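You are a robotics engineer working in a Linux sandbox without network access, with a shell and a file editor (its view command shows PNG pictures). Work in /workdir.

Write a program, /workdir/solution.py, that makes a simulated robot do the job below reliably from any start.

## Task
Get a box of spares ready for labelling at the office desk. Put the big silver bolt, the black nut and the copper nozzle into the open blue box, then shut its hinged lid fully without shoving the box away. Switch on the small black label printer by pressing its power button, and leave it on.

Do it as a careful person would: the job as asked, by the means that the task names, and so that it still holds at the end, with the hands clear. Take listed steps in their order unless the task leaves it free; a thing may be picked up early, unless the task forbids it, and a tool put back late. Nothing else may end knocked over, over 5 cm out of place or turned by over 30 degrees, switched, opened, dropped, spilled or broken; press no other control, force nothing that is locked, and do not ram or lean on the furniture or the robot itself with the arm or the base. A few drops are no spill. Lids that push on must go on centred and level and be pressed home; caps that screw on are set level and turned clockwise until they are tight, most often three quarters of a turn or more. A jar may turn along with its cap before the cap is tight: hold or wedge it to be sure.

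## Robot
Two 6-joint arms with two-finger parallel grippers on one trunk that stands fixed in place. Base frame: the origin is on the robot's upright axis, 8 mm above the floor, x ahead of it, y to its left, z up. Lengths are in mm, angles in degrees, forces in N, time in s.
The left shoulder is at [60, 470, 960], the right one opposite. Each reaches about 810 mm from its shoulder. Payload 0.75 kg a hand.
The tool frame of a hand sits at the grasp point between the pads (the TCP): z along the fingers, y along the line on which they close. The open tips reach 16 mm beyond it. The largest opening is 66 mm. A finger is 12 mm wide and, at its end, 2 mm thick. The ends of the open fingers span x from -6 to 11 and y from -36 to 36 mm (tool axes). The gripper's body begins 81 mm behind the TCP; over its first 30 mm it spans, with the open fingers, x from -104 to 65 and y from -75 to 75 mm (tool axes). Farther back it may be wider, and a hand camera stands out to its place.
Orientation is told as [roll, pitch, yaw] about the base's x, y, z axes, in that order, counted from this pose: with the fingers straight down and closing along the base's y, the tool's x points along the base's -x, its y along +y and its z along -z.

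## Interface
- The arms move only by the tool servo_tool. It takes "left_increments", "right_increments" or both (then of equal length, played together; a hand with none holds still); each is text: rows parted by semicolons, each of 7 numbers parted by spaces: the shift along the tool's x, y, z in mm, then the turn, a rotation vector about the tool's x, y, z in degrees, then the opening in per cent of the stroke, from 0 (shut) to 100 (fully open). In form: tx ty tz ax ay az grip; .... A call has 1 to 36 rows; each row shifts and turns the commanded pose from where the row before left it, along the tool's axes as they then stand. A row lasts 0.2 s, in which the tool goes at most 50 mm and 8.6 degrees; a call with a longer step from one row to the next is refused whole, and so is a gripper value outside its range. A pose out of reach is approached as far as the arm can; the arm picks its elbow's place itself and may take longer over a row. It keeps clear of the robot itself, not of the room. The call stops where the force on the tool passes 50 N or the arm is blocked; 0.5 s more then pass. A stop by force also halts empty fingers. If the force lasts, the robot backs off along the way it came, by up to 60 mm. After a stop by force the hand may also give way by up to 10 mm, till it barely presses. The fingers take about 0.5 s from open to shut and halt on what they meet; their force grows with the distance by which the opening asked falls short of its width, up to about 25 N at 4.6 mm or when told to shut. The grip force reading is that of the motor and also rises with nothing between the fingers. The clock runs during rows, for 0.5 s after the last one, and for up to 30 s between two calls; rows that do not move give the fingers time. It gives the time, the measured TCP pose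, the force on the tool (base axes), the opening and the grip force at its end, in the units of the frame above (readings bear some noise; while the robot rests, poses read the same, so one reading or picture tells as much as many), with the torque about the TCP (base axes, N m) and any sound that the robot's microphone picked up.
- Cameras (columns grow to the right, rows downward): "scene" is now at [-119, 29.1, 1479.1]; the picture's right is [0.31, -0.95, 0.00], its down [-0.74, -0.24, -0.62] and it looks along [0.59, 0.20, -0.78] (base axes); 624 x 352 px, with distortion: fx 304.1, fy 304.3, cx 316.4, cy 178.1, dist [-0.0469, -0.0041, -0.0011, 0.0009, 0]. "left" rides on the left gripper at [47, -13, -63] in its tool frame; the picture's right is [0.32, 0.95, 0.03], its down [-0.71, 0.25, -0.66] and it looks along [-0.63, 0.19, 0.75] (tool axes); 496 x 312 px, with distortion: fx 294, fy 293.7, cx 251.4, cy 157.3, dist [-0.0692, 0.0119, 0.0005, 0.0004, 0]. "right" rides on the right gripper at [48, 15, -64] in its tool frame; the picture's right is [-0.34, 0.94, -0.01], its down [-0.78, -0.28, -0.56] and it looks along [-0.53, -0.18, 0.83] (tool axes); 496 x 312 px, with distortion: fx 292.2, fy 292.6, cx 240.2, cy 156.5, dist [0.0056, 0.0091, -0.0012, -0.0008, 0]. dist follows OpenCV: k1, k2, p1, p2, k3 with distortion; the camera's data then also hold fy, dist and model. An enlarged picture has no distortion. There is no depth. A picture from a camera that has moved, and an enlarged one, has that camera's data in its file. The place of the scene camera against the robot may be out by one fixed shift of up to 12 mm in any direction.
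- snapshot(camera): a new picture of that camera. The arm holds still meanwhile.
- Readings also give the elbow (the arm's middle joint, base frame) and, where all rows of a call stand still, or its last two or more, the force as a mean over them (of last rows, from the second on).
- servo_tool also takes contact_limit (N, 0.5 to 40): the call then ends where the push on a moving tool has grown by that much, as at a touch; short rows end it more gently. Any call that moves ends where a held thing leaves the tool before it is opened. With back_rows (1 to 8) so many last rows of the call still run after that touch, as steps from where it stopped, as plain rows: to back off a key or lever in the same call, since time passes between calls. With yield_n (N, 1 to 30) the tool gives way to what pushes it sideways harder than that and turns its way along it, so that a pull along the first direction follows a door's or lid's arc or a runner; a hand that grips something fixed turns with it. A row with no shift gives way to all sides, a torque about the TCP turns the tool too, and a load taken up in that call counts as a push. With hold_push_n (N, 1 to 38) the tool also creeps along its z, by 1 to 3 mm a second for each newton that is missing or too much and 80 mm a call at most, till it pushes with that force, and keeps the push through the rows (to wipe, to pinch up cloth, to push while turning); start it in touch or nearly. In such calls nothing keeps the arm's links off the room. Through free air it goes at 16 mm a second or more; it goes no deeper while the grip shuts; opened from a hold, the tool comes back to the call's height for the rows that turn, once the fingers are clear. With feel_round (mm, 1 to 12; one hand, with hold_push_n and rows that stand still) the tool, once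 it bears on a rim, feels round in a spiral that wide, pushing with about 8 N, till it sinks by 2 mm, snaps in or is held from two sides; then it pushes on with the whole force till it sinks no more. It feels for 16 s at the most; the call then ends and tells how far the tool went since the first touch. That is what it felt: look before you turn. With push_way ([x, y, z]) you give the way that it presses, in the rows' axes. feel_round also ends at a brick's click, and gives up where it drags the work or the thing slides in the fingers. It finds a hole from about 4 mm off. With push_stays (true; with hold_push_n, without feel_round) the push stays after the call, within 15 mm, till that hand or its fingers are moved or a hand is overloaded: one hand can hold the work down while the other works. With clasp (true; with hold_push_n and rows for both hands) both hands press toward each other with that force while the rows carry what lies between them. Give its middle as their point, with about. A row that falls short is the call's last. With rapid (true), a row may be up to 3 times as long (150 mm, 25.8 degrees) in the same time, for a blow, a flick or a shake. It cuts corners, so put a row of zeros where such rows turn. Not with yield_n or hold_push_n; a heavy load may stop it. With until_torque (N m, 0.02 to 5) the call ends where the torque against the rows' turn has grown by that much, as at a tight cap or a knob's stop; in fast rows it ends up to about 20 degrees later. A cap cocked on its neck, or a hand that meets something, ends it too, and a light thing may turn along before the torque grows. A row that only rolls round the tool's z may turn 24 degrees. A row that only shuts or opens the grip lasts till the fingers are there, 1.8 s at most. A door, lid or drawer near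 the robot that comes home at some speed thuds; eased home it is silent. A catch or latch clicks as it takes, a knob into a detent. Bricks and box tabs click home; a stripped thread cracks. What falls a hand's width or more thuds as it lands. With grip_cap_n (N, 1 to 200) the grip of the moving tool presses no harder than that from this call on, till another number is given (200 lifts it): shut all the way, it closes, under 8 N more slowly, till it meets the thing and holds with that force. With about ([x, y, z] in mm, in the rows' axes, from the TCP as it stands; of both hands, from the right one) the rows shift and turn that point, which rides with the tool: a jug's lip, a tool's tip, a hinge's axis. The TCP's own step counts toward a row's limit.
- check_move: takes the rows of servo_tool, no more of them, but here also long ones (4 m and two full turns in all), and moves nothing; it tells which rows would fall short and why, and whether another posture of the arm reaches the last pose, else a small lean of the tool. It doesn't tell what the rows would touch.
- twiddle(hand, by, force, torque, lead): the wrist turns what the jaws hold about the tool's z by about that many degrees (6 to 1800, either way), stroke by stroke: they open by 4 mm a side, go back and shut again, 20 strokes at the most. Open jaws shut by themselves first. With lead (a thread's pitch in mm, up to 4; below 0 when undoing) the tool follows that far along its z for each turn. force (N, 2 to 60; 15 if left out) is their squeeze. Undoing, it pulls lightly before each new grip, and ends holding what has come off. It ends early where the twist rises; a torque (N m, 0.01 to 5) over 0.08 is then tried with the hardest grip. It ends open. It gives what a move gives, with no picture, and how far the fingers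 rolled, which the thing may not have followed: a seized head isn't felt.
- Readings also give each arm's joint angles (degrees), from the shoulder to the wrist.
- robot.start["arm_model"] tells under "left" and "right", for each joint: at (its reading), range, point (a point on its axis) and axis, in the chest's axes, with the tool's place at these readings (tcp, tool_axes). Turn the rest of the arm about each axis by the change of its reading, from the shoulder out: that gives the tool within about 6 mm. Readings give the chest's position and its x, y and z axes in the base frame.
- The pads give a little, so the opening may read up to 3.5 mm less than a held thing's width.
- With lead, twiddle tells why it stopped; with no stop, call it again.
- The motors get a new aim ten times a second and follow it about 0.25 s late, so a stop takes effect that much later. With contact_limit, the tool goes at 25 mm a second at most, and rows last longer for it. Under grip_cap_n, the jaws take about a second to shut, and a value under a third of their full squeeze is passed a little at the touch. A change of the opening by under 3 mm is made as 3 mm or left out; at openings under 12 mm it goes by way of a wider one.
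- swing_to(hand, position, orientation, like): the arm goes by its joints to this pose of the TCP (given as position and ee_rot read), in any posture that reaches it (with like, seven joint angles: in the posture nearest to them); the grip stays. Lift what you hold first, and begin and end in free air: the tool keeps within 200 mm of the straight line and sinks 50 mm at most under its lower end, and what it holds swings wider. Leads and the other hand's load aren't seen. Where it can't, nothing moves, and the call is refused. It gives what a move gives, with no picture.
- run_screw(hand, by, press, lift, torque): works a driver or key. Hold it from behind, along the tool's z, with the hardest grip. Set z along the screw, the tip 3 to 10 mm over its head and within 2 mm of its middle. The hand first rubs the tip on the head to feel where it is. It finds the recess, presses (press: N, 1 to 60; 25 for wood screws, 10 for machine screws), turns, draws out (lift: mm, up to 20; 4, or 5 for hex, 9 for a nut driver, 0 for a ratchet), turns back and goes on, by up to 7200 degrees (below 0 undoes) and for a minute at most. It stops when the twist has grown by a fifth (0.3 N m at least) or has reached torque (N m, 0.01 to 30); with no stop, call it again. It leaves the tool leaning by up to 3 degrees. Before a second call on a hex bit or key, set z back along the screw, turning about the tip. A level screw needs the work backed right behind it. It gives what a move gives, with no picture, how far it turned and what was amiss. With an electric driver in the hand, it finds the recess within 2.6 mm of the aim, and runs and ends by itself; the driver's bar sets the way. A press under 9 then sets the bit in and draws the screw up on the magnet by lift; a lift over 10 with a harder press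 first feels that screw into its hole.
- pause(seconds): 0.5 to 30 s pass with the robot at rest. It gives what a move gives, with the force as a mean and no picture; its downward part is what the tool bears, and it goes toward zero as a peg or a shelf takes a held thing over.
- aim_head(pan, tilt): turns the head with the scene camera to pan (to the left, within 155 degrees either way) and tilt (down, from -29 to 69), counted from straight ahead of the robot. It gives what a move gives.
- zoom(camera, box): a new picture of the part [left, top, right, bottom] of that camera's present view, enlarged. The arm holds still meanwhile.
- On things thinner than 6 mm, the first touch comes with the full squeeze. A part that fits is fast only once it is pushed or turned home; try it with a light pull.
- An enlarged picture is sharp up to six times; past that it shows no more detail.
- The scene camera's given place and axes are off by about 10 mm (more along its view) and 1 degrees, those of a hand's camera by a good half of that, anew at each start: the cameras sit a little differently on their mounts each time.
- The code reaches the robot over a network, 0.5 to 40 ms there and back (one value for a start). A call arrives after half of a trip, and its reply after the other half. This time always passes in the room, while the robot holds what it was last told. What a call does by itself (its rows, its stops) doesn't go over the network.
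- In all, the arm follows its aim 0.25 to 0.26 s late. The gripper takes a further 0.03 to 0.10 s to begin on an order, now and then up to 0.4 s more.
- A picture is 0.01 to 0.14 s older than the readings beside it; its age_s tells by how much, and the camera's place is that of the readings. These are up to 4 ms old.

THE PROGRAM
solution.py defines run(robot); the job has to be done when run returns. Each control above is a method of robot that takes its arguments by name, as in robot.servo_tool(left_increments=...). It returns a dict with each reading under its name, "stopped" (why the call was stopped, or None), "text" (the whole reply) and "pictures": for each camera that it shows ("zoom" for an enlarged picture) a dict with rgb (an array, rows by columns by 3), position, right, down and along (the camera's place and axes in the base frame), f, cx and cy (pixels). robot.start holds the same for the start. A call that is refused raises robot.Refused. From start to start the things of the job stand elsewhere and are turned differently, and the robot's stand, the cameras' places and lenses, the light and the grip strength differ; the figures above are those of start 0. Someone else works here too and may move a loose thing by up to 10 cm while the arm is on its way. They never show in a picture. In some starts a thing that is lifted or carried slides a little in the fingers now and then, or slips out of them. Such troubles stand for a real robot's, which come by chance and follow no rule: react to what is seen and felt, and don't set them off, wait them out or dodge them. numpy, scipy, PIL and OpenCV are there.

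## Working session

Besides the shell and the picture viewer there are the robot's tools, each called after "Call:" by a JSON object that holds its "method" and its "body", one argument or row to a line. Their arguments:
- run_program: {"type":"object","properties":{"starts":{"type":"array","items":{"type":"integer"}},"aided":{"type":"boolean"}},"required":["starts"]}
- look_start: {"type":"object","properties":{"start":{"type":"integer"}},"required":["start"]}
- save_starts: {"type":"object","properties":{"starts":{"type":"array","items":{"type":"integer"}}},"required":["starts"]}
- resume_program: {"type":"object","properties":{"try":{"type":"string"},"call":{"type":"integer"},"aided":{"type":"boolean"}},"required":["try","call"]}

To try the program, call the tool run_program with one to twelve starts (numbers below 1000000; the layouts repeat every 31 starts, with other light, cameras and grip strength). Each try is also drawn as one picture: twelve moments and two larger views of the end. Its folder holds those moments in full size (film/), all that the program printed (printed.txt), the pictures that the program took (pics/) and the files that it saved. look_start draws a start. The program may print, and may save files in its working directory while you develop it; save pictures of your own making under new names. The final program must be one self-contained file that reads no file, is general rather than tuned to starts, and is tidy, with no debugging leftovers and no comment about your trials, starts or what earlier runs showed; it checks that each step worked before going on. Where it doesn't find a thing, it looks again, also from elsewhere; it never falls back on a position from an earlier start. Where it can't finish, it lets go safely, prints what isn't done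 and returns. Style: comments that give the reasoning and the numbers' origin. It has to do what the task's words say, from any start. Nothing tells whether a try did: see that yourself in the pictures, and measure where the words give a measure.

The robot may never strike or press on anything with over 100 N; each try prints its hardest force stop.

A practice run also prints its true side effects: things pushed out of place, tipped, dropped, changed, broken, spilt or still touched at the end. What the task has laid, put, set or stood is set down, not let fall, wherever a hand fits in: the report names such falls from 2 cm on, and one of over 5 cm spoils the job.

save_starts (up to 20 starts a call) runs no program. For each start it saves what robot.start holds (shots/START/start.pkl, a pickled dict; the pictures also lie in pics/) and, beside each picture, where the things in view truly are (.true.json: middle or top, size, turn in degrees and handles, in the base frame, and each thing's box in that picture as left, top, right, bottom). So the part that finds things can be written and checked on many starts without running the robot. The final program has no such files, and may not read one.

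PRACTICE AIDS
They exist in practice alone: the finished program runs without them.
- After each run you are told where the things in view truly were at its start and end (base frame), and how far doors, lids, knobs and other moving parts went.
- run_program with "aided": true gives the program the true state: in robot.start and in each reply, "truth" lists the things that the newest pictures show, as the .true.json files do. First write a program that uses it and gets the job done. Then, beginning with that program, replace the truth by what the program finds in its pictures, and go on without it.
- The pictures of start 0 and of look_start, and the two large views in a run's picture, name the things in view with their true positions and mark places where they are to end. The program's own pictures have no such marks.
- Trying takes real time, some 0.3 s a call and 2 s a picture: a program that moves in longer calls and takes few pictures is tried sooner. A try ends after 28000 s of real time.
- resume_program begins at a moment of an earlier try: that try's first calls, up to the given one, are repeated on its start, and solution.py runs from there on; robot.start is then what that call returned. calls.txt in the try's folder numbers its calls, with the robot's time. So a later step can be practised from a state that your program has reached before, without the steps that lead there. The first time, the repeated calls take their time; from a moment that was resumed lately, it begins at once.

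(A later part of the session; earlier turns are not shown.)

View /workdir/dev/m1.png

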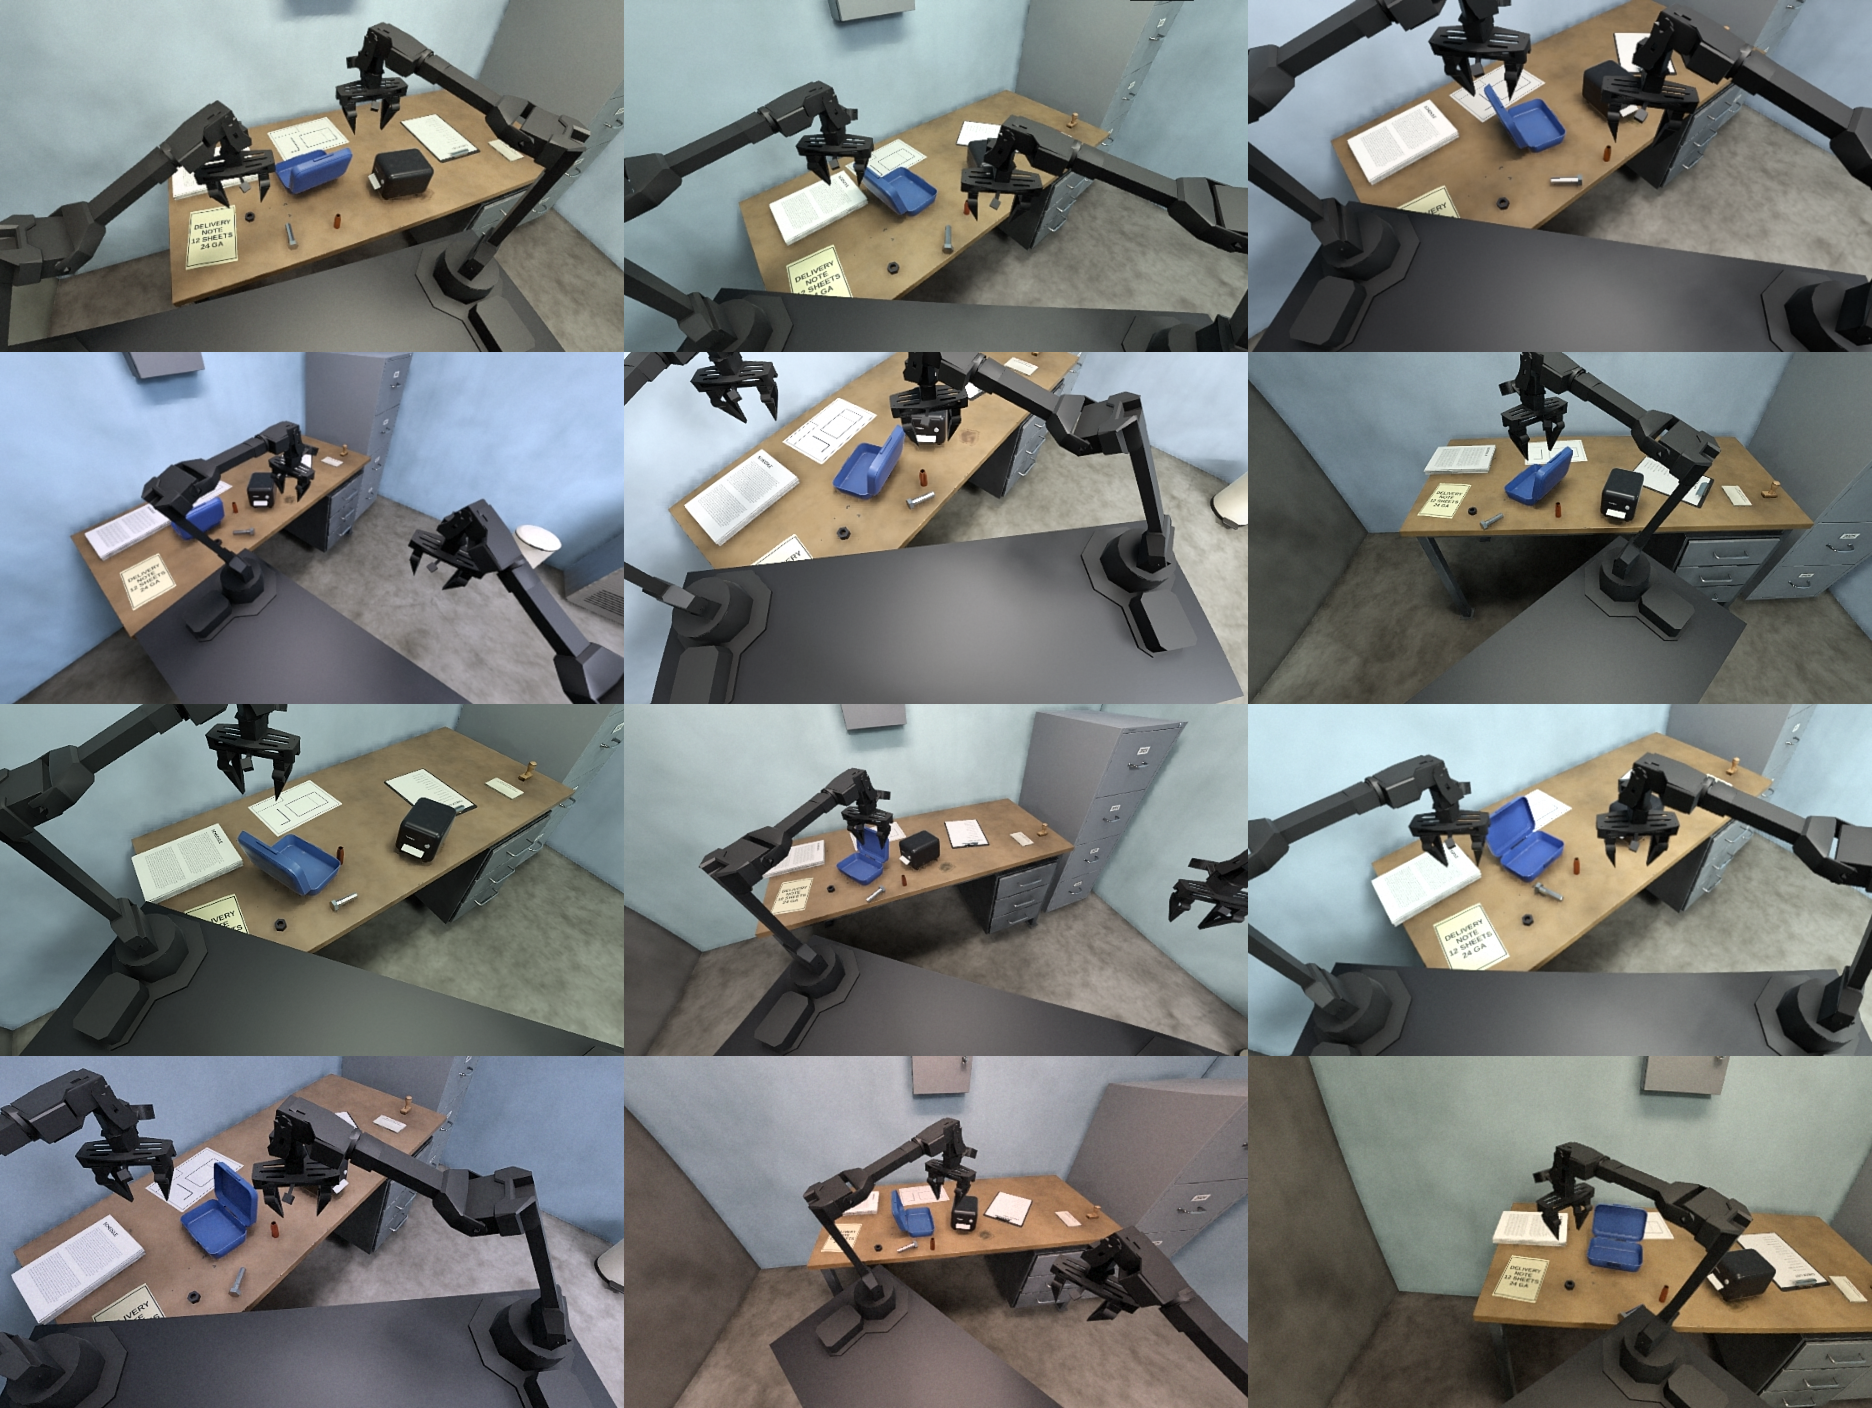

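View /workdir/dev/m2.png

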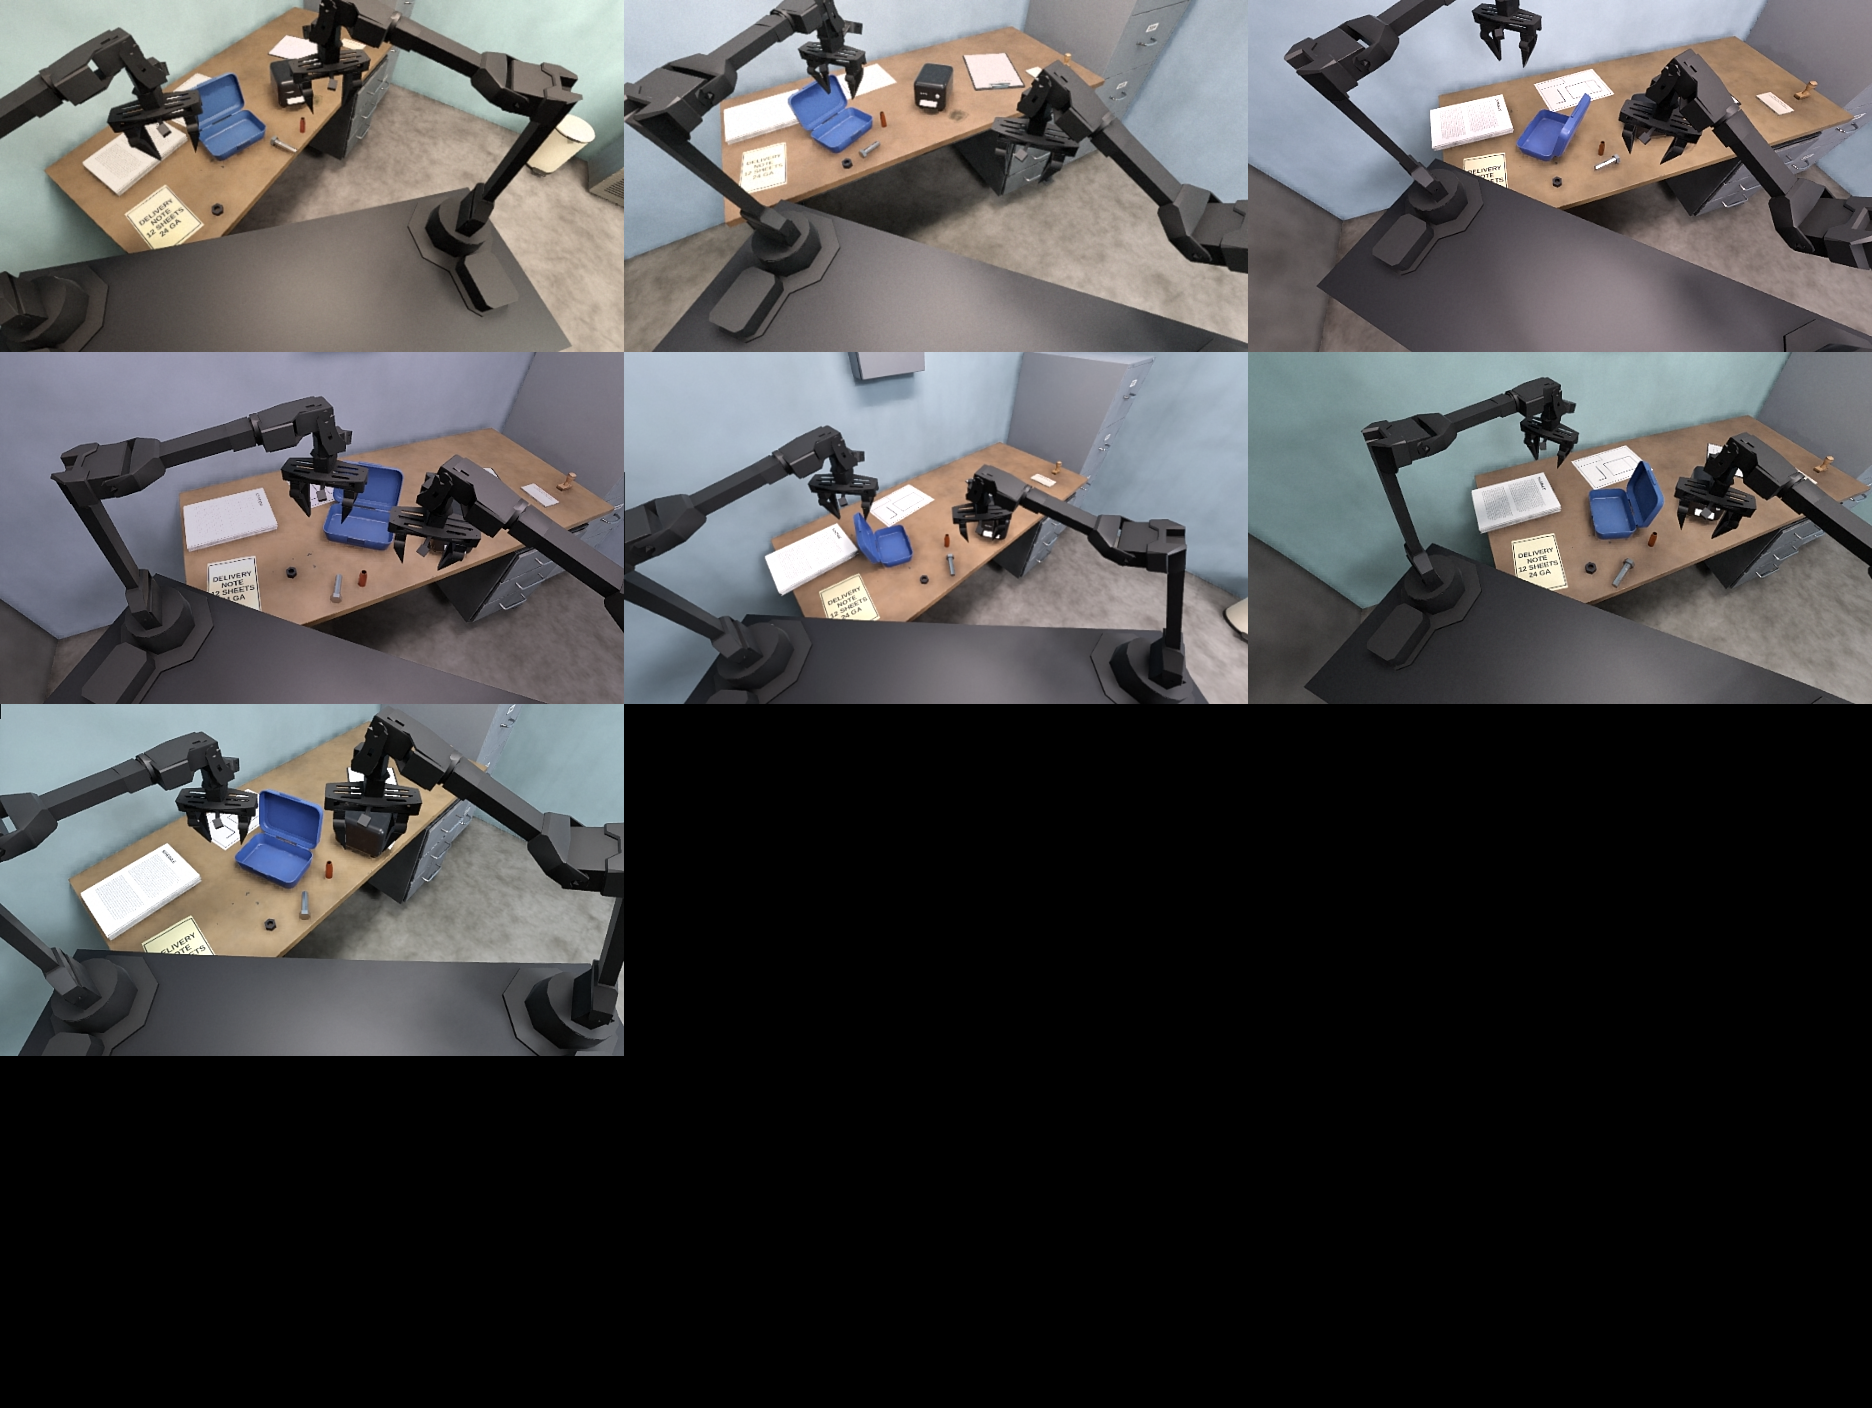

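```bash
cd /workdir && cat > solution.py <<'E'
import numpy as np, time, pickle
from scipy.spatial.transform import Rotation as Rot
R0=np.diag([-1.,1,-1])
def proj(p,X):
    d=np.array(X)-p['position']
    return p['cx']+p['f']*d@p['right']/(d@p['along']),p['cy']+p['f']*d@p['down']/(d@p['along'])
def run(robot):
    print([a for a in dir(robot) if not a.startswith('_')])
    print(robot.start['truth'].keys() if isinstance(robot.start['truth'],dict) else type(robot.start['truth']))
    r=robot.servo_tool(left_increments='0 0 0 0 0 0 100;0 0 0 0 0 0 100')
    print(r['text']); print(r.keys(), r['pictures'].keys())
    r=robot.swing_to(hand='left',position=[200,750,1150],orientation=[0,0,60])
    print(r['text']); print(r.keys())
    r=robot.swing_to(hand='right',position=[200,-750,1150],orientation=[0,0,-60])
    print(r['text'])
    r=robot.snapshot(camera='scene')
    print(r['text']); print(r.keys())
    tr=r['truth']; print(tr)
    p=r['pictures']['scene']
    if isinstance(tr,dict): tr=tr['things']
    for t in tr:
        u,v=proj(p,t['centre'])
        w=52 if t['name'] not in ('lunch box',) else 104
        if t['name'] in('hex bolt','hex nut','gas nozzle','lunch box','label printer power button'):
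            z=robot.zoom(camera='scene',box=[int(u-w),int(v-w*0.56),int(u+w),int(v+w*.56)])
            q=z['pictures']['zoom']
            print(t['name'],z['text'],{a:(b if a!='rgb' else b.shape) for a,b in q.items()})
    z=robot.zoom(camera='scene',box=[250,60,450,260])
    q=z['pictures']['zoom']
    print(z['text'],{a:(b if a!='rgb' else b.shape) for a,b in q.items()})
    r=robot.check_move(left_increments='0 0 900 0 0 0 100')
    print(r)
E
```

```text
(no output)
```

Call:
{"method": "run_program", "body": {
  "starts": [0],
  "aided": true
}}

```text
start 0: the program ran to its end; ended at 7 s after 11 calls; force stops 0; side effects: none; picture: runs/004_start0/film.png
truly, at the start (base frame, mm): hex bolt middle [362.0, 55.0, 757.0], turned 60.0 degrees; lunch box middle [585.0, 162.0, 764.0], turned -29.0 degrees; hex nut middle [322.0, 218.0, 749.0], turned -108.0 degrees; gas nozzle middle [541.0, 6.0, 770.0], turned -118.0 degrees; lunch box lid middle [641.0, 264.0, 856.0], turned to 105.0 degrees (shut 0.0, open 105.0); label printer power button middle [584.0, -62.0, 825.0], slid to -0.0 (shut 0.0, open 2.0); delivery note middle [190.0, 395.0, 743.0], its own corners [[62.0, 393.0, 742.0], [148.0, 273.0, 742.0], [318.0, 396.0, 742.0], [232.0, 516.0, 742.0]], 100% lying open
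truly, at the end (base frame, mm): hex bolt middle [362.0, 55.0, 757.0], turned 60.0 degrees; lunch box middle [585.0, 162.0, 764.0], turned -29.0 degrees; hex nut middle [322.0, 218.0, 749.0], turned -108.0 degrees; gas nozzle middle [541.0, 6.0, 770.0], turned -118.0 degrees; lunch box lid middle [641.0, 264.0, 856.0], turned to 105.0 degrees (shut 0.0, open 105.0); label printer power button middle [584.0, -62.0, 825.0], slid to -0.0 (shut 0.0, open 2.0)
truly, parts that move: lunch box lid turns from 0 (shut) to 105 (open) degrees: 105 at the start, 105 to 105 on the way, 105 at the end; label printer power button slides from 0 (shut) to 2 (open) mm: -0 at the start, -0 to -0 on the way, -0 at the end
35, -0.9496,  0.    ]), 'down': array([-0.7419, -0.245 , -0.6241]), 'along': array([ 0.5926,  0.1957, -0.7813]), 'f': 1817.5, 'cx': 398.9, 'cy': 7.5, 'age_s': 0.023, 'rgb': (350, 624, 3)}
gas nozzle 5.94 times; it has an f, cx and cy of its own {'position': array([-119. ,   29.1, 1479.1]), 'right': array([ 0.3135, -0.9496,  0.    ]), 'down': array([-0.7419, -0.245 , -0.6241]), 'along': array([ 0.5926,  0.1957, -0.7813]), 'f': 1806.7, 'cx': -128.2, 'cy': 259.0, 'age_s': 0.029, 'rgb': (350, 624, 3)}
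label printer power button 5.89 times; it has an f, cx and cy of its own {'position': array([-119. ,   29.1, 1479.1]), 'right': array([ 0.3135, -0.9496,  0.    ]), 'down': array([-0.7419, -0.245 , -0.6241]), 'along': array([ 0.5926,  0.1957, -0.7813]), 'f': 1791.3, 'cx': -292.8, 'cy': 360.0, 'age_s': 0.026, 'rgb': (350, 624, 3)}
1.73 times; it has an f, cx and cy of its own {'position': array([-119. ,   29.1, 1479.1]), 'right': array([ 0.3135, -0.9496,  0.    ]), 'down': array([-0.7419, -0.245 , -0.6241]), 'along': array([ 0.5926,  0.1957, -0.7813]), 'f': 525.1, 'cx': 252.8, 'cy': 206.8, 'age_s': 0.042, 'rgb': (350, 624, 3)}
{'stopped': None, 'text': 'left hand would fall short: row 1 (row 1: joint 2 at its end (1 is at the shoulder); short by 258.0 mm and 0.0 degrees; no clear posture reaches the last pose from here)', 'left hand would fall short': 'row 1 (row 1: joint 2 at its end (1 is at the shoulder); short by 258.0 mm and 0.0 degrees; no clear posture reaches the last pose from here)', 'truth': [{'name': 'hex bolt', 'centre': [362.0, 55.0, 757.0], 'size': [91.0, 32.0, 31.0], 'yaw': 60.0, 'tilt': 0, 'foot_top_z': [742.0, 773.0]}, {'name': 'lunch box', 'centre': [585.0, 162.0, 764.0], 'size': [219.0, 144.0, 45.0], 'yaw': -29.0, 'tilt': 0, 'foot_top_z': [742.0, 787.0]}, {'name': 'hex nut', 'centre': [322.0, 218.0, 749.0], 'size': [32.0, 28.0, 15.0], 'yaw': -108.0, 'tilt': 0, 'foot_top_z': [742.0, 757.0]}, {'name': 'gas nozzle', 'centre': [541.0, 6.0, 770.0], 'size': [22.0, 22.0, 56.0], 'yaw': -118.0, 'tilt': 0, 'foot_top_z': [742.0, 798.0]}, {'name': 'lunch box lid', 'centre': [641.0, 264.0, 856.0], 'handles': [[642.0, 266.0, 931.0]], 'moves': 'turns', 'axis': [-0.88, 0.48, 0.0], 'pivot': [620.0, 227.0, 788.0], 'now': 105.0, 'shut_open': [0.0, 105.0]}, {'name': 'label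 printer power button', 'centre': [584.0, -62.0, 825.0], 'handles': [[582.0, -61.0, 825.0]], 'moves': 'slides', 'axis': [0.98, -0.18, 0.0], 'now': -0.0, 'shut_open': [0.0, 2.0]}], 'pictures': {}}
```

```bash
cd /workdir && cut -c1-420 runs/004_start0/printed.txt | head -75 | grep -v "^right_\|^chest\|^head"; ls -R runs/004_start0 | head -70 | tr '\n' ' '; cat runs/004_start0/calls.txt; python3 -c "
from PIL import Image
import glob
fs=sorted(glob.glob('/workdir/runs/004_start0/pics/*zoom*.png'))[:5]+sorted(glob.glob('/workdir/runs/004_start0/pics/*scene.png'))[-1:]
W=Image.new('RGB',(624*2,352*3))
for i,f in enumerate(fs): W.paste(Image.open(f),((i%2)*624,(i//2)*352))
W.save('/workdir/dev/m.png')"
```

```text
['Refused', 'start']
<class 'list'>
time_s: 1.0
left_position: [306.5, 178.8, 1088.1]
left_ee_rot: [0.6, 0.4, 0.0]
left_contact_force: [1.2, -1.3, 1.1]
left_mean force: [0.53, -1.12, 0.69]
left_ft_torque: [-0.05, 0.08, 0.0]
left_grip_width: 66.1
left_finger_force: 0.0
left_joint angles: [49.8, 5.2, 0.0, 78.2, 0.0, 97.4, 49.7]
left_elbow: [116.0, 404.1, 1253.1]
left joints allow a turn about the tool's z of: [220.0, -120.0]
dict_keys(['stopped', 'text', 'time_s', 'left_position', 'left_ee_rot', 'left_contact_force', 'left_mean force', 'left_ft_torque', 'left_grip_width', 'left_finger_force', 'left_joint angles', 'left_elbow', 'right_position', 'right_ee_rot', 'right_contact_force', 'right_mean force', 'right_ft_torque', 'right_grip_width', 'right_finger_force', 'right_joint angles', 'right_elbow', "left joints allow a turn about the too
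time_s: 3.9
left_position: [204.0, 755.2, 1140.6]
left_ee_rot: [0.1, 1.4, 59.7]
left_contact_force: [8.1, 14.0, 8.3]
left_ft_torque: [0.32, -0.18, -0.02]
left_grip_width: 66.1
left_finger_force: 0.0
left_joint angles: [-63.1, -4.7, 0.0, 80.0, -0.2, 106.2, -3.5]
left_elbow: [76.1, 501.1, 1264.1]
dict_keys(['stopped', 'text', 'time_s', 'left_position', 'left_ee_rot', 'left_contact_force', 'left_ft_torque', 'left_grip_width', 'left_finger_force', 'left_joint angles', 'left_elbow', 'right_position', 'right_ee_rot', 'right_contact_force', 'right_ft_torque', 'right_grip_width', 'right_finger_force', 'right_joint angles', 'right_elbow', 'chest position', 'chest axes', 'head pan, tilt', 'truth', 'pictures'])
time_s: 7.1
left_position: [203.9, 755.0, 1140.7]
left_ee_rot: [0.1, 1.4, 59.7]
left_contact_force: [8.7, 13.1, 9.2]
left_ft_torque: [0.31, -0.24, -0.01]
left_grip_width: 66.1
left_finger_force: 0.0
left_joint angles: [-63.1, -4.8, 0.0, 80.0, -0.2, 106.3, -3.5]
left_elbow: [76.1, 501.1, 1264.1]
taken
dict_keys(['stopped', 'text', 'taken', 'truth', 'pictures'])
[{'name': 'hex bolt', 'centre': [362.0, 55.0, 757.0], 'size': [91.0, 32.0, 31.0], 'yaw': 60.0, 'tilt': 0, 'foot_top_z': [742.0, 773.0]}, {'name': 'lunch box', 'centre': [585.0, 162.0, 764.0], 'size': [219.0, 144.0, 45.0], 'yaw': -29.0, 'tilt': 0, 'foot_top_z': [742.0, 787.0]}, {'name': 'hex nut', 'centre': [322.0, 218.0, 749.0], 'size': [32.0, 28.0, 15.0], 'yaw': -108.0, 'tilt': 0, 'foot_top_z': [742.0, 757.0]}, {'na
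hex bolt 5.96 times; it has an f, cx and cy of its own {'position': array([-119. ,   29.1, 1479.1]), 'right': array([ 0.3135, -0.9496,  0.    ]), 'down': array([-0.742 , -0.245 , -0.6241]), 'along': array([ 0.5926,  0.1957, -0.7813]), 'f': 1812.9, 'cx': 44.4, 'cy': -10.3, 'age_s': 0.043, 'rgb': (350, 624, 3)}
lunch box 2.96 times; it has an f, cx and cy of its own {'position': array([-119. ,   29.1, 1479.1]), 'right': array([ 0.3135, -0.9496,  0.    ]), 'down': array([-0.742 , -0.245 , -0.6241]), 'along': array([ 0.5926,  0.1957, -0.7813]), 'f': 900.7, 'cx': 225.7, 'cy': 275.6, 'age_s': 0.04, 'rgb': (350, 624, 3)}
hex nut 5.98 times; it has an f, cx and cy of its own {'position': array([-119. ,   29.1, 1479.1]), 'right': array([ 0.3135, -0.9496,  0.    ]), 'down': array([-0.7419, -0.245 , -0.6241]), 'along': array([ 0.5926,  0.1957, -0.7813]), 'f': 1817.5, 'cx': 398.9, 'cy': 7.5, 'age_s': 0.023, 'rgb': (350, 624, 3)}
gas nozzle 5.94 times; it has an f, cx and cy of its own {'position': array([-119. ,   29.1, 1479.1]), 'right': array([ 0.3135, -0.9496,  0.    ]), 'down': array([-0.7419, -0.245 , -0.6241]), 'along': array([ 0.5926,  0.1957, -0.7813]), 'f': 1806.7, 'cx': -128.2, 'cy': 259.0, 'age_s': 0.029, 'rgb': (350, 624, 3)}
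label printer power button 5.89 times; it has an f, cx and cy of its own {'position': array([-119. ,   29.1, 1479.1]), 'right': array([ 0.3135, -0.9496,  0.    ]), 'down': array([-0.7419, -0.245 , -0.6241]), 'along': array([ 0.5926,  0.1957, -0.7813]), 'f': 1791.3, 'cx': -292.8, 'cy': 360.0, 'age_s': 0.026, 'rgb': (350, 624, 3)}
runs/004_start0: calls.txt film film.png pics printed.txt solution.py  runs/004_start0/film: 00_0s.png 01_0s.png 02_7s.png 03_7s.png 04_7s.png 05_7s.png 06_7s.png 07_7s.png 08_7s.png 09_7s.png 10_7s.png 11_7s.png  runs/004_start0/pics: 000_left.json 000_left.png 000_right.json 000_right.png 000_scene.json 000_scene.png 005_scene.json 005_scene.png 006_zoom.json 006_zoom.png 007_zoom.json 007_zoom.png 008_zoom.json 008_zoom.png 009_zoom.json 009_zoom.png 010_zoom.json 010_zoom.png 011_zoom.json 011_zoom.png 1 1.0 s servo_tool
2 3.9 s swing_to
3 7.1 s swing_to
4 7.1 s snapshot
5 7.1 s zoom
6 7.2 s zoom
7 7.2 s zoom
8 7.2 s zoom
9 7.3 s zoom
10 7.3 s zoom
11 7.4 s check_move
```

View /workdir/dev/m.png

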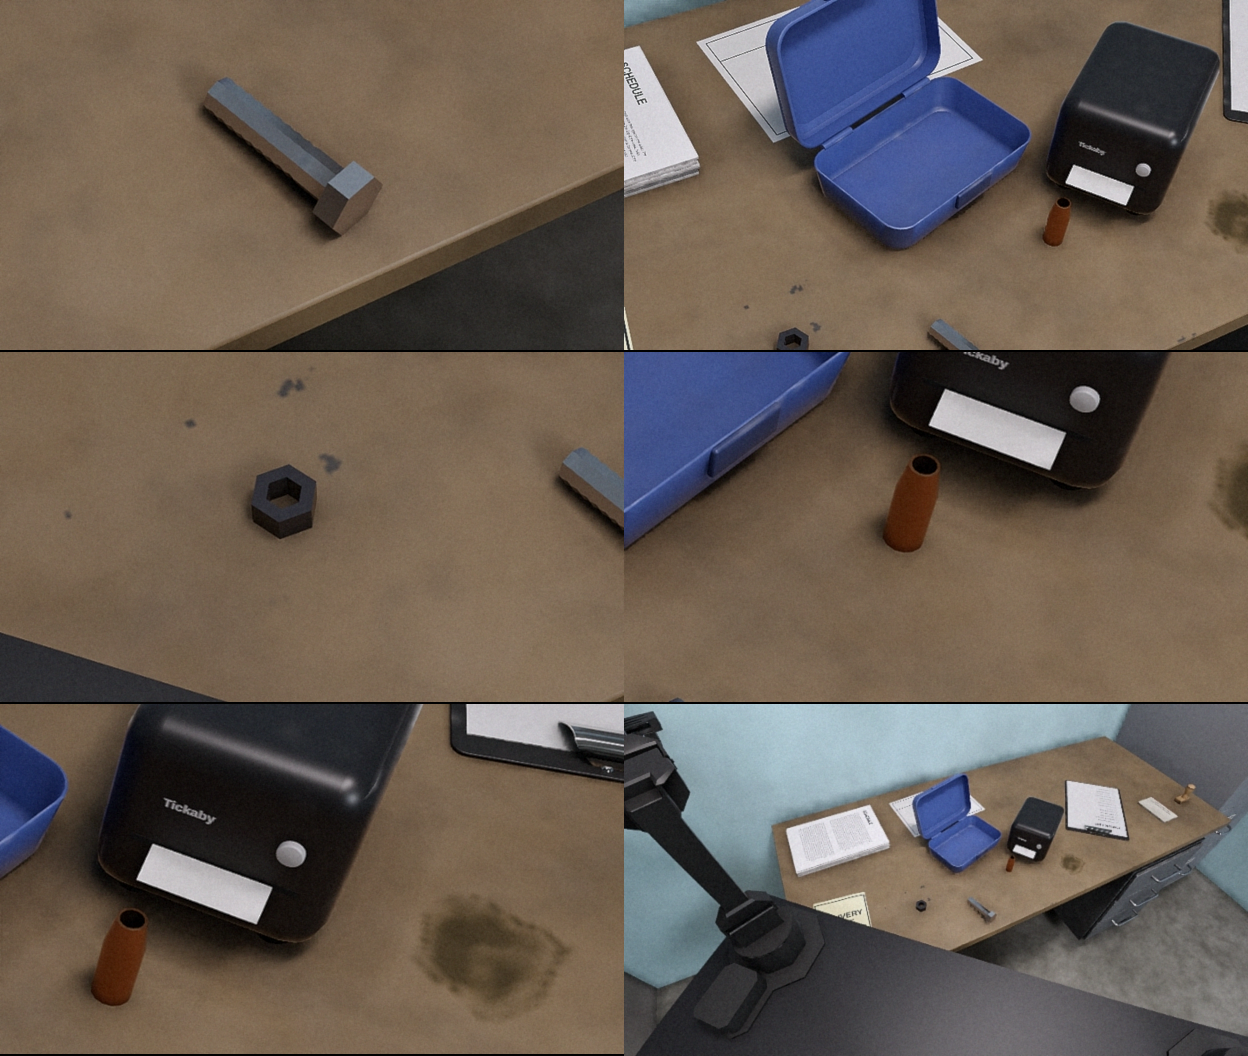

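```bash
cd /workdir && cat > dev/camerr.py <<'E'
import json,pickle,numpy as np,cv2
def proj(p,X):
    R=np.array([p['right'],p['down'],p['along']])
    Xc=(np.atleast_2d(X)-p['position'])@R.T
    K=np.array([[p['f'],0,p['cx']],[0,p.get('fy',p['f']),p['cy']],[0,0,1]])
    return cv2.projectPoints(Xc,np.zeros(3),np.zeros(3),K,np.array(p.get('dist',np.zeros(5))))[0][:,0]
for s in range(0,31,2):
    d=pickle.load(open(f'shots/{s}/start.pkl','rb'))
    out=[]
    for c in ['scene','left','right']:
        p=d['pictures'][c]; H,W=p['rgb'].shape[:2]
        o=c[0]+':'
        for t in json.load(open(f'shots/{s}/pics/000_{c}.true.json'))['things']:
            if 'box' in t and t['name'] in('hex nut','gas nozzle','label printer power button','hex bolt'):
                b=t['box']
                if b[0]<1 or b[1]<1 or b[2]>W-2 or b[3]>H-2: continue
                uv=proj(p,np.array(t['centre']))[0]
                o+=f" ({(b[0]+b[2])/2-uv[0]:.0f},{(b[1]+b[3])/2-uv[1]:.0f})"
        out.append(o)
    print(s,' | '.join(out), [ (round(d['pictures'][c]['f']),d['pictures'][c]['rgb'].shape[1]) for c in ['scene','left','right']])
E
python3 dev/camerr.py
python3 -c "
from PIL import Image
W=Image.new('RGB',(496*4,312*3))
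for i in range(12):
    W.paste(Image.open(f'/workdir/shots/{i//2+1}/pics/000_{[\"left\",\"right\"][i%2]}.png'),((i%4)*496,(i//4)*312))
W.save('/workdir/dev/m.png')"
```

```text
0 s: (-3,-3) (-5,-5) (-4,-5) | l: | r: (-23,-16) (-9,-14) (-3,-11) [(304, 624), (294, 496), (292, 496)]
2 s: (-2,4) (-2,3) (-1,1) | l: | r: (7,-12) (9,-12) [(255, 624), (278, 496), (240, 496)]
4 s: (10,-2) (12,-1) (8,-1) | l: | r: [(279, 624), (303, 496), (301, 496)]
6 s: (2,-1) (2,0) (1,-2) | l: | r: (13,-19) (6,-13) (5,-13) [(290, 624), (241, 496), (308, 496)]
8 s: (-2,-1) (-1,-3) (-1,-3) | l: (-3,-20) (-5,-18) (-7,-15) (-10,-11) | r: [(300, 624), (300, 496), (307, 496)]
10 s: (4,-0) (1,-1) (2,-2) | l: (-13,-10) (-3,-7) | r: (6,-7) (11,-4) [(229, 624), (315, 496), (299, 496)]
12 s: (-3,7) (-4,6) (-5,5) | l: (15,11) (10,9) | r: (23,-6) [(278, 624), (287, 496), (288, 496)]
14 s: (7,-1) (6,-2) (7,-2) | l: (9,-12) (15,-7) | r: (-10,24) (-5,21) (-4,22) [(301, 624), (269, 496), (266, 496)]
16 s: (6,3) (7,1) (7,1) | l: | r: (1,-3) (-5,2) [(277, 624), (264, 496), (257, 496)]
18 s: (0,2) (1,1) (1,-0) | l: (-4,-15) | r: [(304, 624), (269, 496), (265, 496)]
20 s: (6,-1) (7,-0) (6,-2) | l: (-30,-16) (-8,9) | r: (-6,4) (-11,-1) [(302, 624), (290, 496), (317, 496)]
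22 s: (-0,5) (-1,6) (-1,4) | l: (3,1) (3,-1) (4,-3) | r: [(218, 624), (280, 496), (277, 496)]
24 s: (-0,-0) (0,-1) (2,1) | l: (1,16) | r: (1,8) (-2,4) (-7,3) [(271, 624), (260, 496), (318, 496)]
26 s: (4,-4) (2,-4) (4,-3) | l: (-6,-4) (-4,-5) | r: (-10,12) (3,-1) [(258, 624), (263, 496), (274, 496)]
28 s: (1,-1) (2,-3) (2,-2) | l: (-22,-15) (-19,-16) (-14,-16) | r: (-2,-12) (-14,-6) (-11,-22) [(233, 624), (259, 496), (259, 496)]
30 s: (4,2) (3,-0) (3,1) | l: | r: (-10,4) (-1,5) [(305, 624), (283, 496), (262, 496)]
```

View /workdir/dev/m.png

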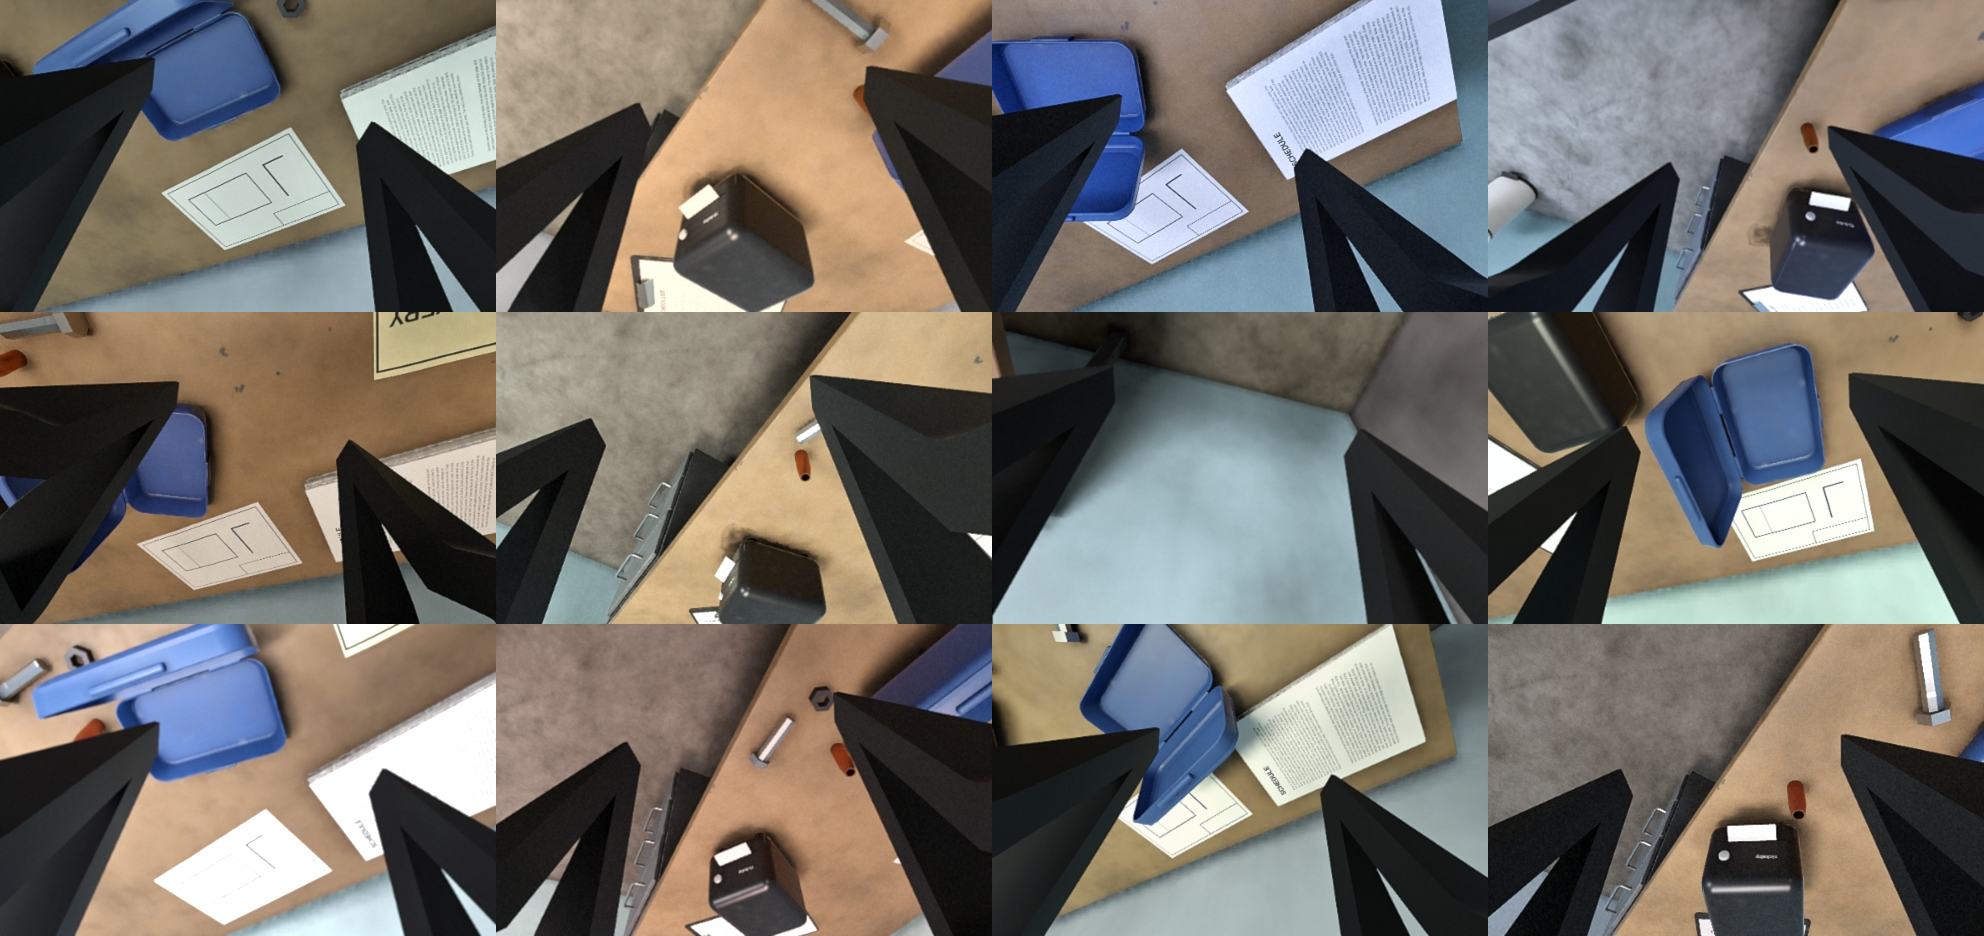

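```bash
cd /workdir && grep dict_keys runs/004_start0/printed.txt | head -1 | cut -c400-; cat > dev/lib0.py <<'E'
import numpy as np, time, pickle, cv2
from scipy.spatial.transform import Rotation as Rot
R0=np.diag([-1.,1,-1])
def Rz(a):
    c,s=np.cos(np.radians(a)),np.sin(np.radians(a)); return np.array([[c,-s,0],[s,c,0],[0,0,1.]])
def Ry(a):
    c,s=np.cos(np.radians(a)),np.sin(np.radians(a)); return np.array([[c,0,s],[0,1.,0],[-s,0,c]])
def Rx(a):
    c,s=np.cos(np.radians(a)),np.sin(np.radians(a)); return np.array([[1.,0,0],[0,c,-s],[0,s,c]])
def rpy2R(e): return Rz(e[2])@Ry(e[1])@Rx(e[0])@R0
def R2rpy(R): return Rot.from_matrix(R@R0).as_euler('xyz',degrees=True)
SG={'left':-1,'right':1}
SH={'left':np.array([60,470,960.]),'right':np.array([60,-470,960.])}
L1,L2,L3,BEND=305.85,300.,200.,11.23
LIM=np.array([[-175,175],[-104,70],[2,178],[-175,175],[-105,126],[-175,175.]])
def fk(h,q):
    s=SG[h]; A=Rz(s*q[0])
    e=SH[h]+A@Ry(q[1]+BEND)[:,2]*L1
    B=A@Ry(q[1]+q[2]); w=e+B[:,2]*L2
    R=B@Rz(s*q[3])@Ry(q[4])@Rz(s*q[5])
    return w+R[:,2]*L3,R
def ik(h,p,R):
    s=SG[h]; w=p-R[:,2]*L3-SH[h]; d=np.linalg.norm(w)
    if d>L1+L2-1: return None
    a=np.degrees(np.arctan2(w[1],w[0])); th=np.degrees(np.arctan2(np.hypot(w[0],w[1]),w[2]))
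    al=np.degrees(np.arccos((L1**2+d*d-L2**2)/(2*L1*d))); be=np.degrees(np.arccos((L2**2+d*d-L1**2)/(2*L2*d)))
    q2=th-al-BEND; q3=th+be-q2
    W=(Rz(a)@Ry(th+be)).T@R
    q=np.array([s*a,q2,q3,s*np.degrees(np.arctan2(W[1,2],W[0,2])),np.degrees(np.arccos(np.clip(W[2,2],-1,1))),s*np.degrees(np.arctan2(W[2,1],-W[2,0]))])
    if (q<LIM[:,0]+2).any() or (q>LIM[:,1]-2).any(): return None
    return q
def joints(r,h): return np.delete(np.array(r[h+'_joint angles']),2)
def pose(r,h): return np.array(r[h+'_position']),rpy2R(r[h+'_ee_rot'])
def proj(p,X):
    R=np.array([p['right'],p['down'],p['along']])
    Xc=(np.atleast_2d(X)-p['position'])@R.T
    K=np.array([[p['f'],0,p['cx']],[0,p.get('fy',p['f']),p['cy']],[0,0,1]])
    return cv2.projectPoints(Xc,np.zeros(3),np.zeros(3),K,np.array(p.get('dist',np.zeros(5))))[0][:,0]
def rows(p0,Ra,p1,Rb,grip,step=30,turn=7):
    rv=Rot.from_matrix(Ra.T@Rb).as_rotvec(degrees=True)
    n=int(max(1,np.ceil(np.linalg.norm(p1-p0)/step),np.ceil(np.linalg.norm(rv)/turn)))
    out=[]
    for i in range(n):
        Ri=Ra@Rot.from_rotvec(rv*i/n,degrees=True).as_matrix()
        out.append([*(Ri.T@(p1-p0)/n),*(rv/n),grip])
    return out
def txt(rs): return ';'.join(' '.join(f'{v:.3f}' for v in r) for r in rs)
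def servo(robot,h,rs,**k): return robot.servo_tool(**{h+'_increments':txt(rs)},**k)
def show(r,h,tag=''):
    print(tag,'t',r['time_s'],r[h+'_position'],r[h+'_ee_rot'],'F',r[h+'_contact_force'],'w',r[h+'_grip_width'],r[h+'_finger_force'],r['stopped'],{k:v for k,v in r.items() if 'sound' in k or 'hear' in k})
def tr(r): return {t['name']:t for t in r['truth']}
def park(robot):
    r=robot.swing_to(hand='left',position=[200,750,1150],orientation=[0,0,60])
    return robot.swing_to(hand='right',position=[200,-750,1150],orientation=[0,0,-60])
E
cat > dev/e1.py <<'E'
def run(robot):
    park(robot)
    h='left'
    r=robot.swing_to(hand=h,position=[380,400,950],orientation=[0,0,0]); show(r,h,'swing 380 400 950')
    Z=[0,0,0,0,0,0,100]
    for i in range(2):
        r=servo(robot,h,[Z,Z]); show(r,h,'zero')
    for d in [(0,0,5),(0,0,5),(0,0,-5),(0,0,-5),(0,0,-5),(0,0,-5),(0,0,-5),(0,5,0),(0,5,0),(0,5,0),(0,-5,0),(0,-5,0),(0,-5,0),(0,-5,0),(5,0,0),(5,0,0),(5,0,0),(-5,0,0),(-5,0,0),(-5,0,0),(0,0,40),(0,0,-40),(0,0,40),(0,0,-40),(0,40,0),(0,-40,0),(40,0,0),(-40,0,0)]:
        r=servo(robot,h,[[*d,0,0,0,100]]); show(r,h,str(d))
    r=robot.pause(seconds=2); show(r,h,'pause')
    r=servo(robot,h,[[0,0,30,0,0,0,0]]*5); show(r,h,'down150')
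    for i in range(14):
        r=servo(robot,h,[[0,0,2,0,0,0,0]]*2); show(r,h,'down4')
    r=servo(robot,h,[[0,0,-30,0,0,0,0]]*2); show(r,h,'up60')
    for lim in (1,3,6):
        r=servo(robot,h,[[0,0,4,0,0,0,0]]*20,contact_limit=lim); show(r,h,f'touch {lim}')
        r=servo(robot,h,[[0,0,-25,0,0,0,0]]*2); show(r,h,'up50')
    print(r['text'])
E
cat dev/lib0.py dev/e1.py > solution.py
```

```text
 a turn about the tool's z of", 'chest position', 'chest axes', 'head pan, tilt', 'truth', 'pictures']) dict_keys([])
```

Call:
{"method": "run_program", "body": {
  "starts": [20],
  "aided": true
}}

```text
start 20: the program ran to its end; ended at 54 s after 56 calls; force stops 0; side effects: none; picture: runs/005_start20/film.png
truly, at the start (base frame, mm): hex bolt middle [459.0, 96.0, 768.0], turned -118.0 degrees; lunch box middle [610.0, 158.0, 774.0], turned -36.0 degrees; hex nut middle [365.0, 151.0, 761.0], turned 140.0 degrees; gas nozzle middle [555.0, 15.0, 784.0], turned 56.0 degrees; lunch box lid middle [672.0, 243.0, 857.0], turned to 105.0 degrees (shut 0.0, open 105.0); label printer power button middle [678.0, -152.0, 836.0], slid to -0.0 (shut 0.0, open 2.0); delivery note middle [301.0, 308.0, 754.0], its own corners [[172.0, 311.0, 753.0], [255.0, 188.0, 753.0], [429.0, 305.0, 753.0], [347.0, 428.0, 753.0]], 100% lying open; stack of paper middle [515.0, 503.0, 765.0], turned -138.0 degrees
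truly, at the end (base frame, mm): hex bolt middle [459.0, 96.0, 768.0], turned -118.0 degrees; lunch box middle [610.0, 158.0, 774.0], turned -36.0 degrees; hex nut middle [365.0, 151.0, 761.0], turned 140.0 degrees; gas nozzle middle [555.0, 15.0, 784.0], turned 56.0 degrees; lunch box lid middle [672.0, 243.0, 857.0], turned to 105.0 degrees (shut 0.0, open 105.0); delivery note middle [299.0, 307.0, 754.0], its own corners [[171.0, 308.0, 753.0], [255.0, 187.0, 753.0], [428.0, 306.0, 753.0], [344.0, 428.0, 753.0]], 100% lying open; stack of paper middle [515.0, 503.0, 765.0], turned -138.0 degrees
truly, parts that move: lunch box lid turns from 0 (shut) to 105 (open) degrees: 105 at the start, 105 to 105 on the way, 105 at the end; label printer power button slides from 0 (shut) to 2 (open) mm: -0 at the start, -0 to -0 on the way, -0 at the end
own4 t 40.9 [379.8, 394.8, 782.9] [0.2, 0.1, 0.0] F [3.4, -1.1, 6.7] w 0.0 19.2 None {}
down4 t 41.8 [379.1, 394.9, 779.2] [0.2, 0.3, 0.0] F [0.5, 0.6, 6.4] w 0.0 19.0 None {}
down4 t 42.7 [379.8, 394.6, 775.6] [0.2, 0.2, 0.0] F [2.4, -0.3, 7.4] w 0.0 19.5 None {}
down4 t 43.6 [379.3, 394.5, 771.6] [0.2, 0.1, 0.0] F [2.8, -1.6, 6.6] w 0.0 18.9 None {}
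down4 t 44.5 [379.2, 394.8, 768.9] [0.2, 0.1, 0.0] F [1.5, -0.5, 13.5] w 0.0 19.2 None {}
down4 t 45.5 [379.4, 394.9, 768.7] [0.2, 0.0, 0.0] F [-1.8, 0.6, 22.7] w 0.0 19.1 None {}
down4 t 46.4 [379.5, 394.9, 768.5] [0.2, -0.1, 0.0] F [-7.0, 1.8, 34.8] w 0.0 19.3 None {}
up60 t 47.3 [370.3, 396.6, 807.4] [0.8, 2.1, 0.0] F [-0.5, 0.1, -9.9] w 0.0 18.9 None {}
touch 1 t 48.5 [372.2, 396.2, 807.8] [0.7, 1.5, 0.0] F [-5.4, 2.1, -0.9] w 0.0 19.1 stopped in row 4 (left hand): the force on the tool changed by as much as was asked; the commanded pose now lies on the row's line, as far along as the tool got {}
up50 t 49.5 [369.0, 394.3, 849.7] [1.1, 2.9, 0.0] F [0.8, 1.4, -10.6] w 0.0 19.2 None {}
touch 3 t 50.5 [369.5, 394.1, 850.2] [1.1, 2.8, 0.0] F [-3.1, 1.3, -0.8] w 0.0 18.7 stopped in row 3 (left hand): the force on the tool changed by as much as was asked; the commanded pose now lies on the row's line, as far along as the tool got {}
up50 t 51.4 [367.7, 394.8, 890.2] [1.5, 4.3, 0.1] F [0.7, -0.7, -9.0] w 0.0 18.4 None {}
touch 6 t 52.9 [372.4, 393.5, 889.4] [1.2, 2.9, 0.1] F [2.6, -0.5, -2.3] w 0.0 18.6 stopped in row 5 (left hand): the force on the tool changed by as much as was asked; the commanded pose now lies on the row's line, as far along as the tool got {}
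up50 t 53.8 [371.7, 393.9, 931.5] [1.5, 4.2, 0.2] F [2.4, 0.7, -9.4] w 0.0 19.3 None {}
time_s: 53.8
left_position: [371.7, 393.9, 931.5]
left_ee_rot: [1.5, 4.2, 0.2]
left_contact_force: [2.4, 0.7, -9.4]
left_ft_torque: [0.01, -0.4, -0.03]
left_grip_width: 0.0
left_finger_force: 19.3
left_joint angles: [14.0, 1.1, 0.0, 114.2, -0.5, 69.2, 14.3]
left_elbow: [123.0, 454.0, 1259.1]
right_position: [203.6, -755.0, 1141.7]
right_ee_rot: [0.0, 1.6, -59.8]
right_contact_force: [0.8, -2.9, 3.6]
right_ft_torque: [0.3, 0.2, 0.04]
right_grip_width: 65.9
right_finger_force: 0.0
right_joint angles: [-63.2, -4.7, 0.0, 79.7, -0.1, 106.6, -3.4]
right_elbow: [76.2, -501.0, 1264.1]
left joints allow a turn about the tool's z of: [190.0, -160.0]
chest position: [-0.1, -0.0, 960.1]
chest axes: [[1.0, 0.0, 0.0], [0.0, 1.0, 0.0], [0.0, 0.0, 1.0]]
head pan, tilt: [1.9, 49.7]
```

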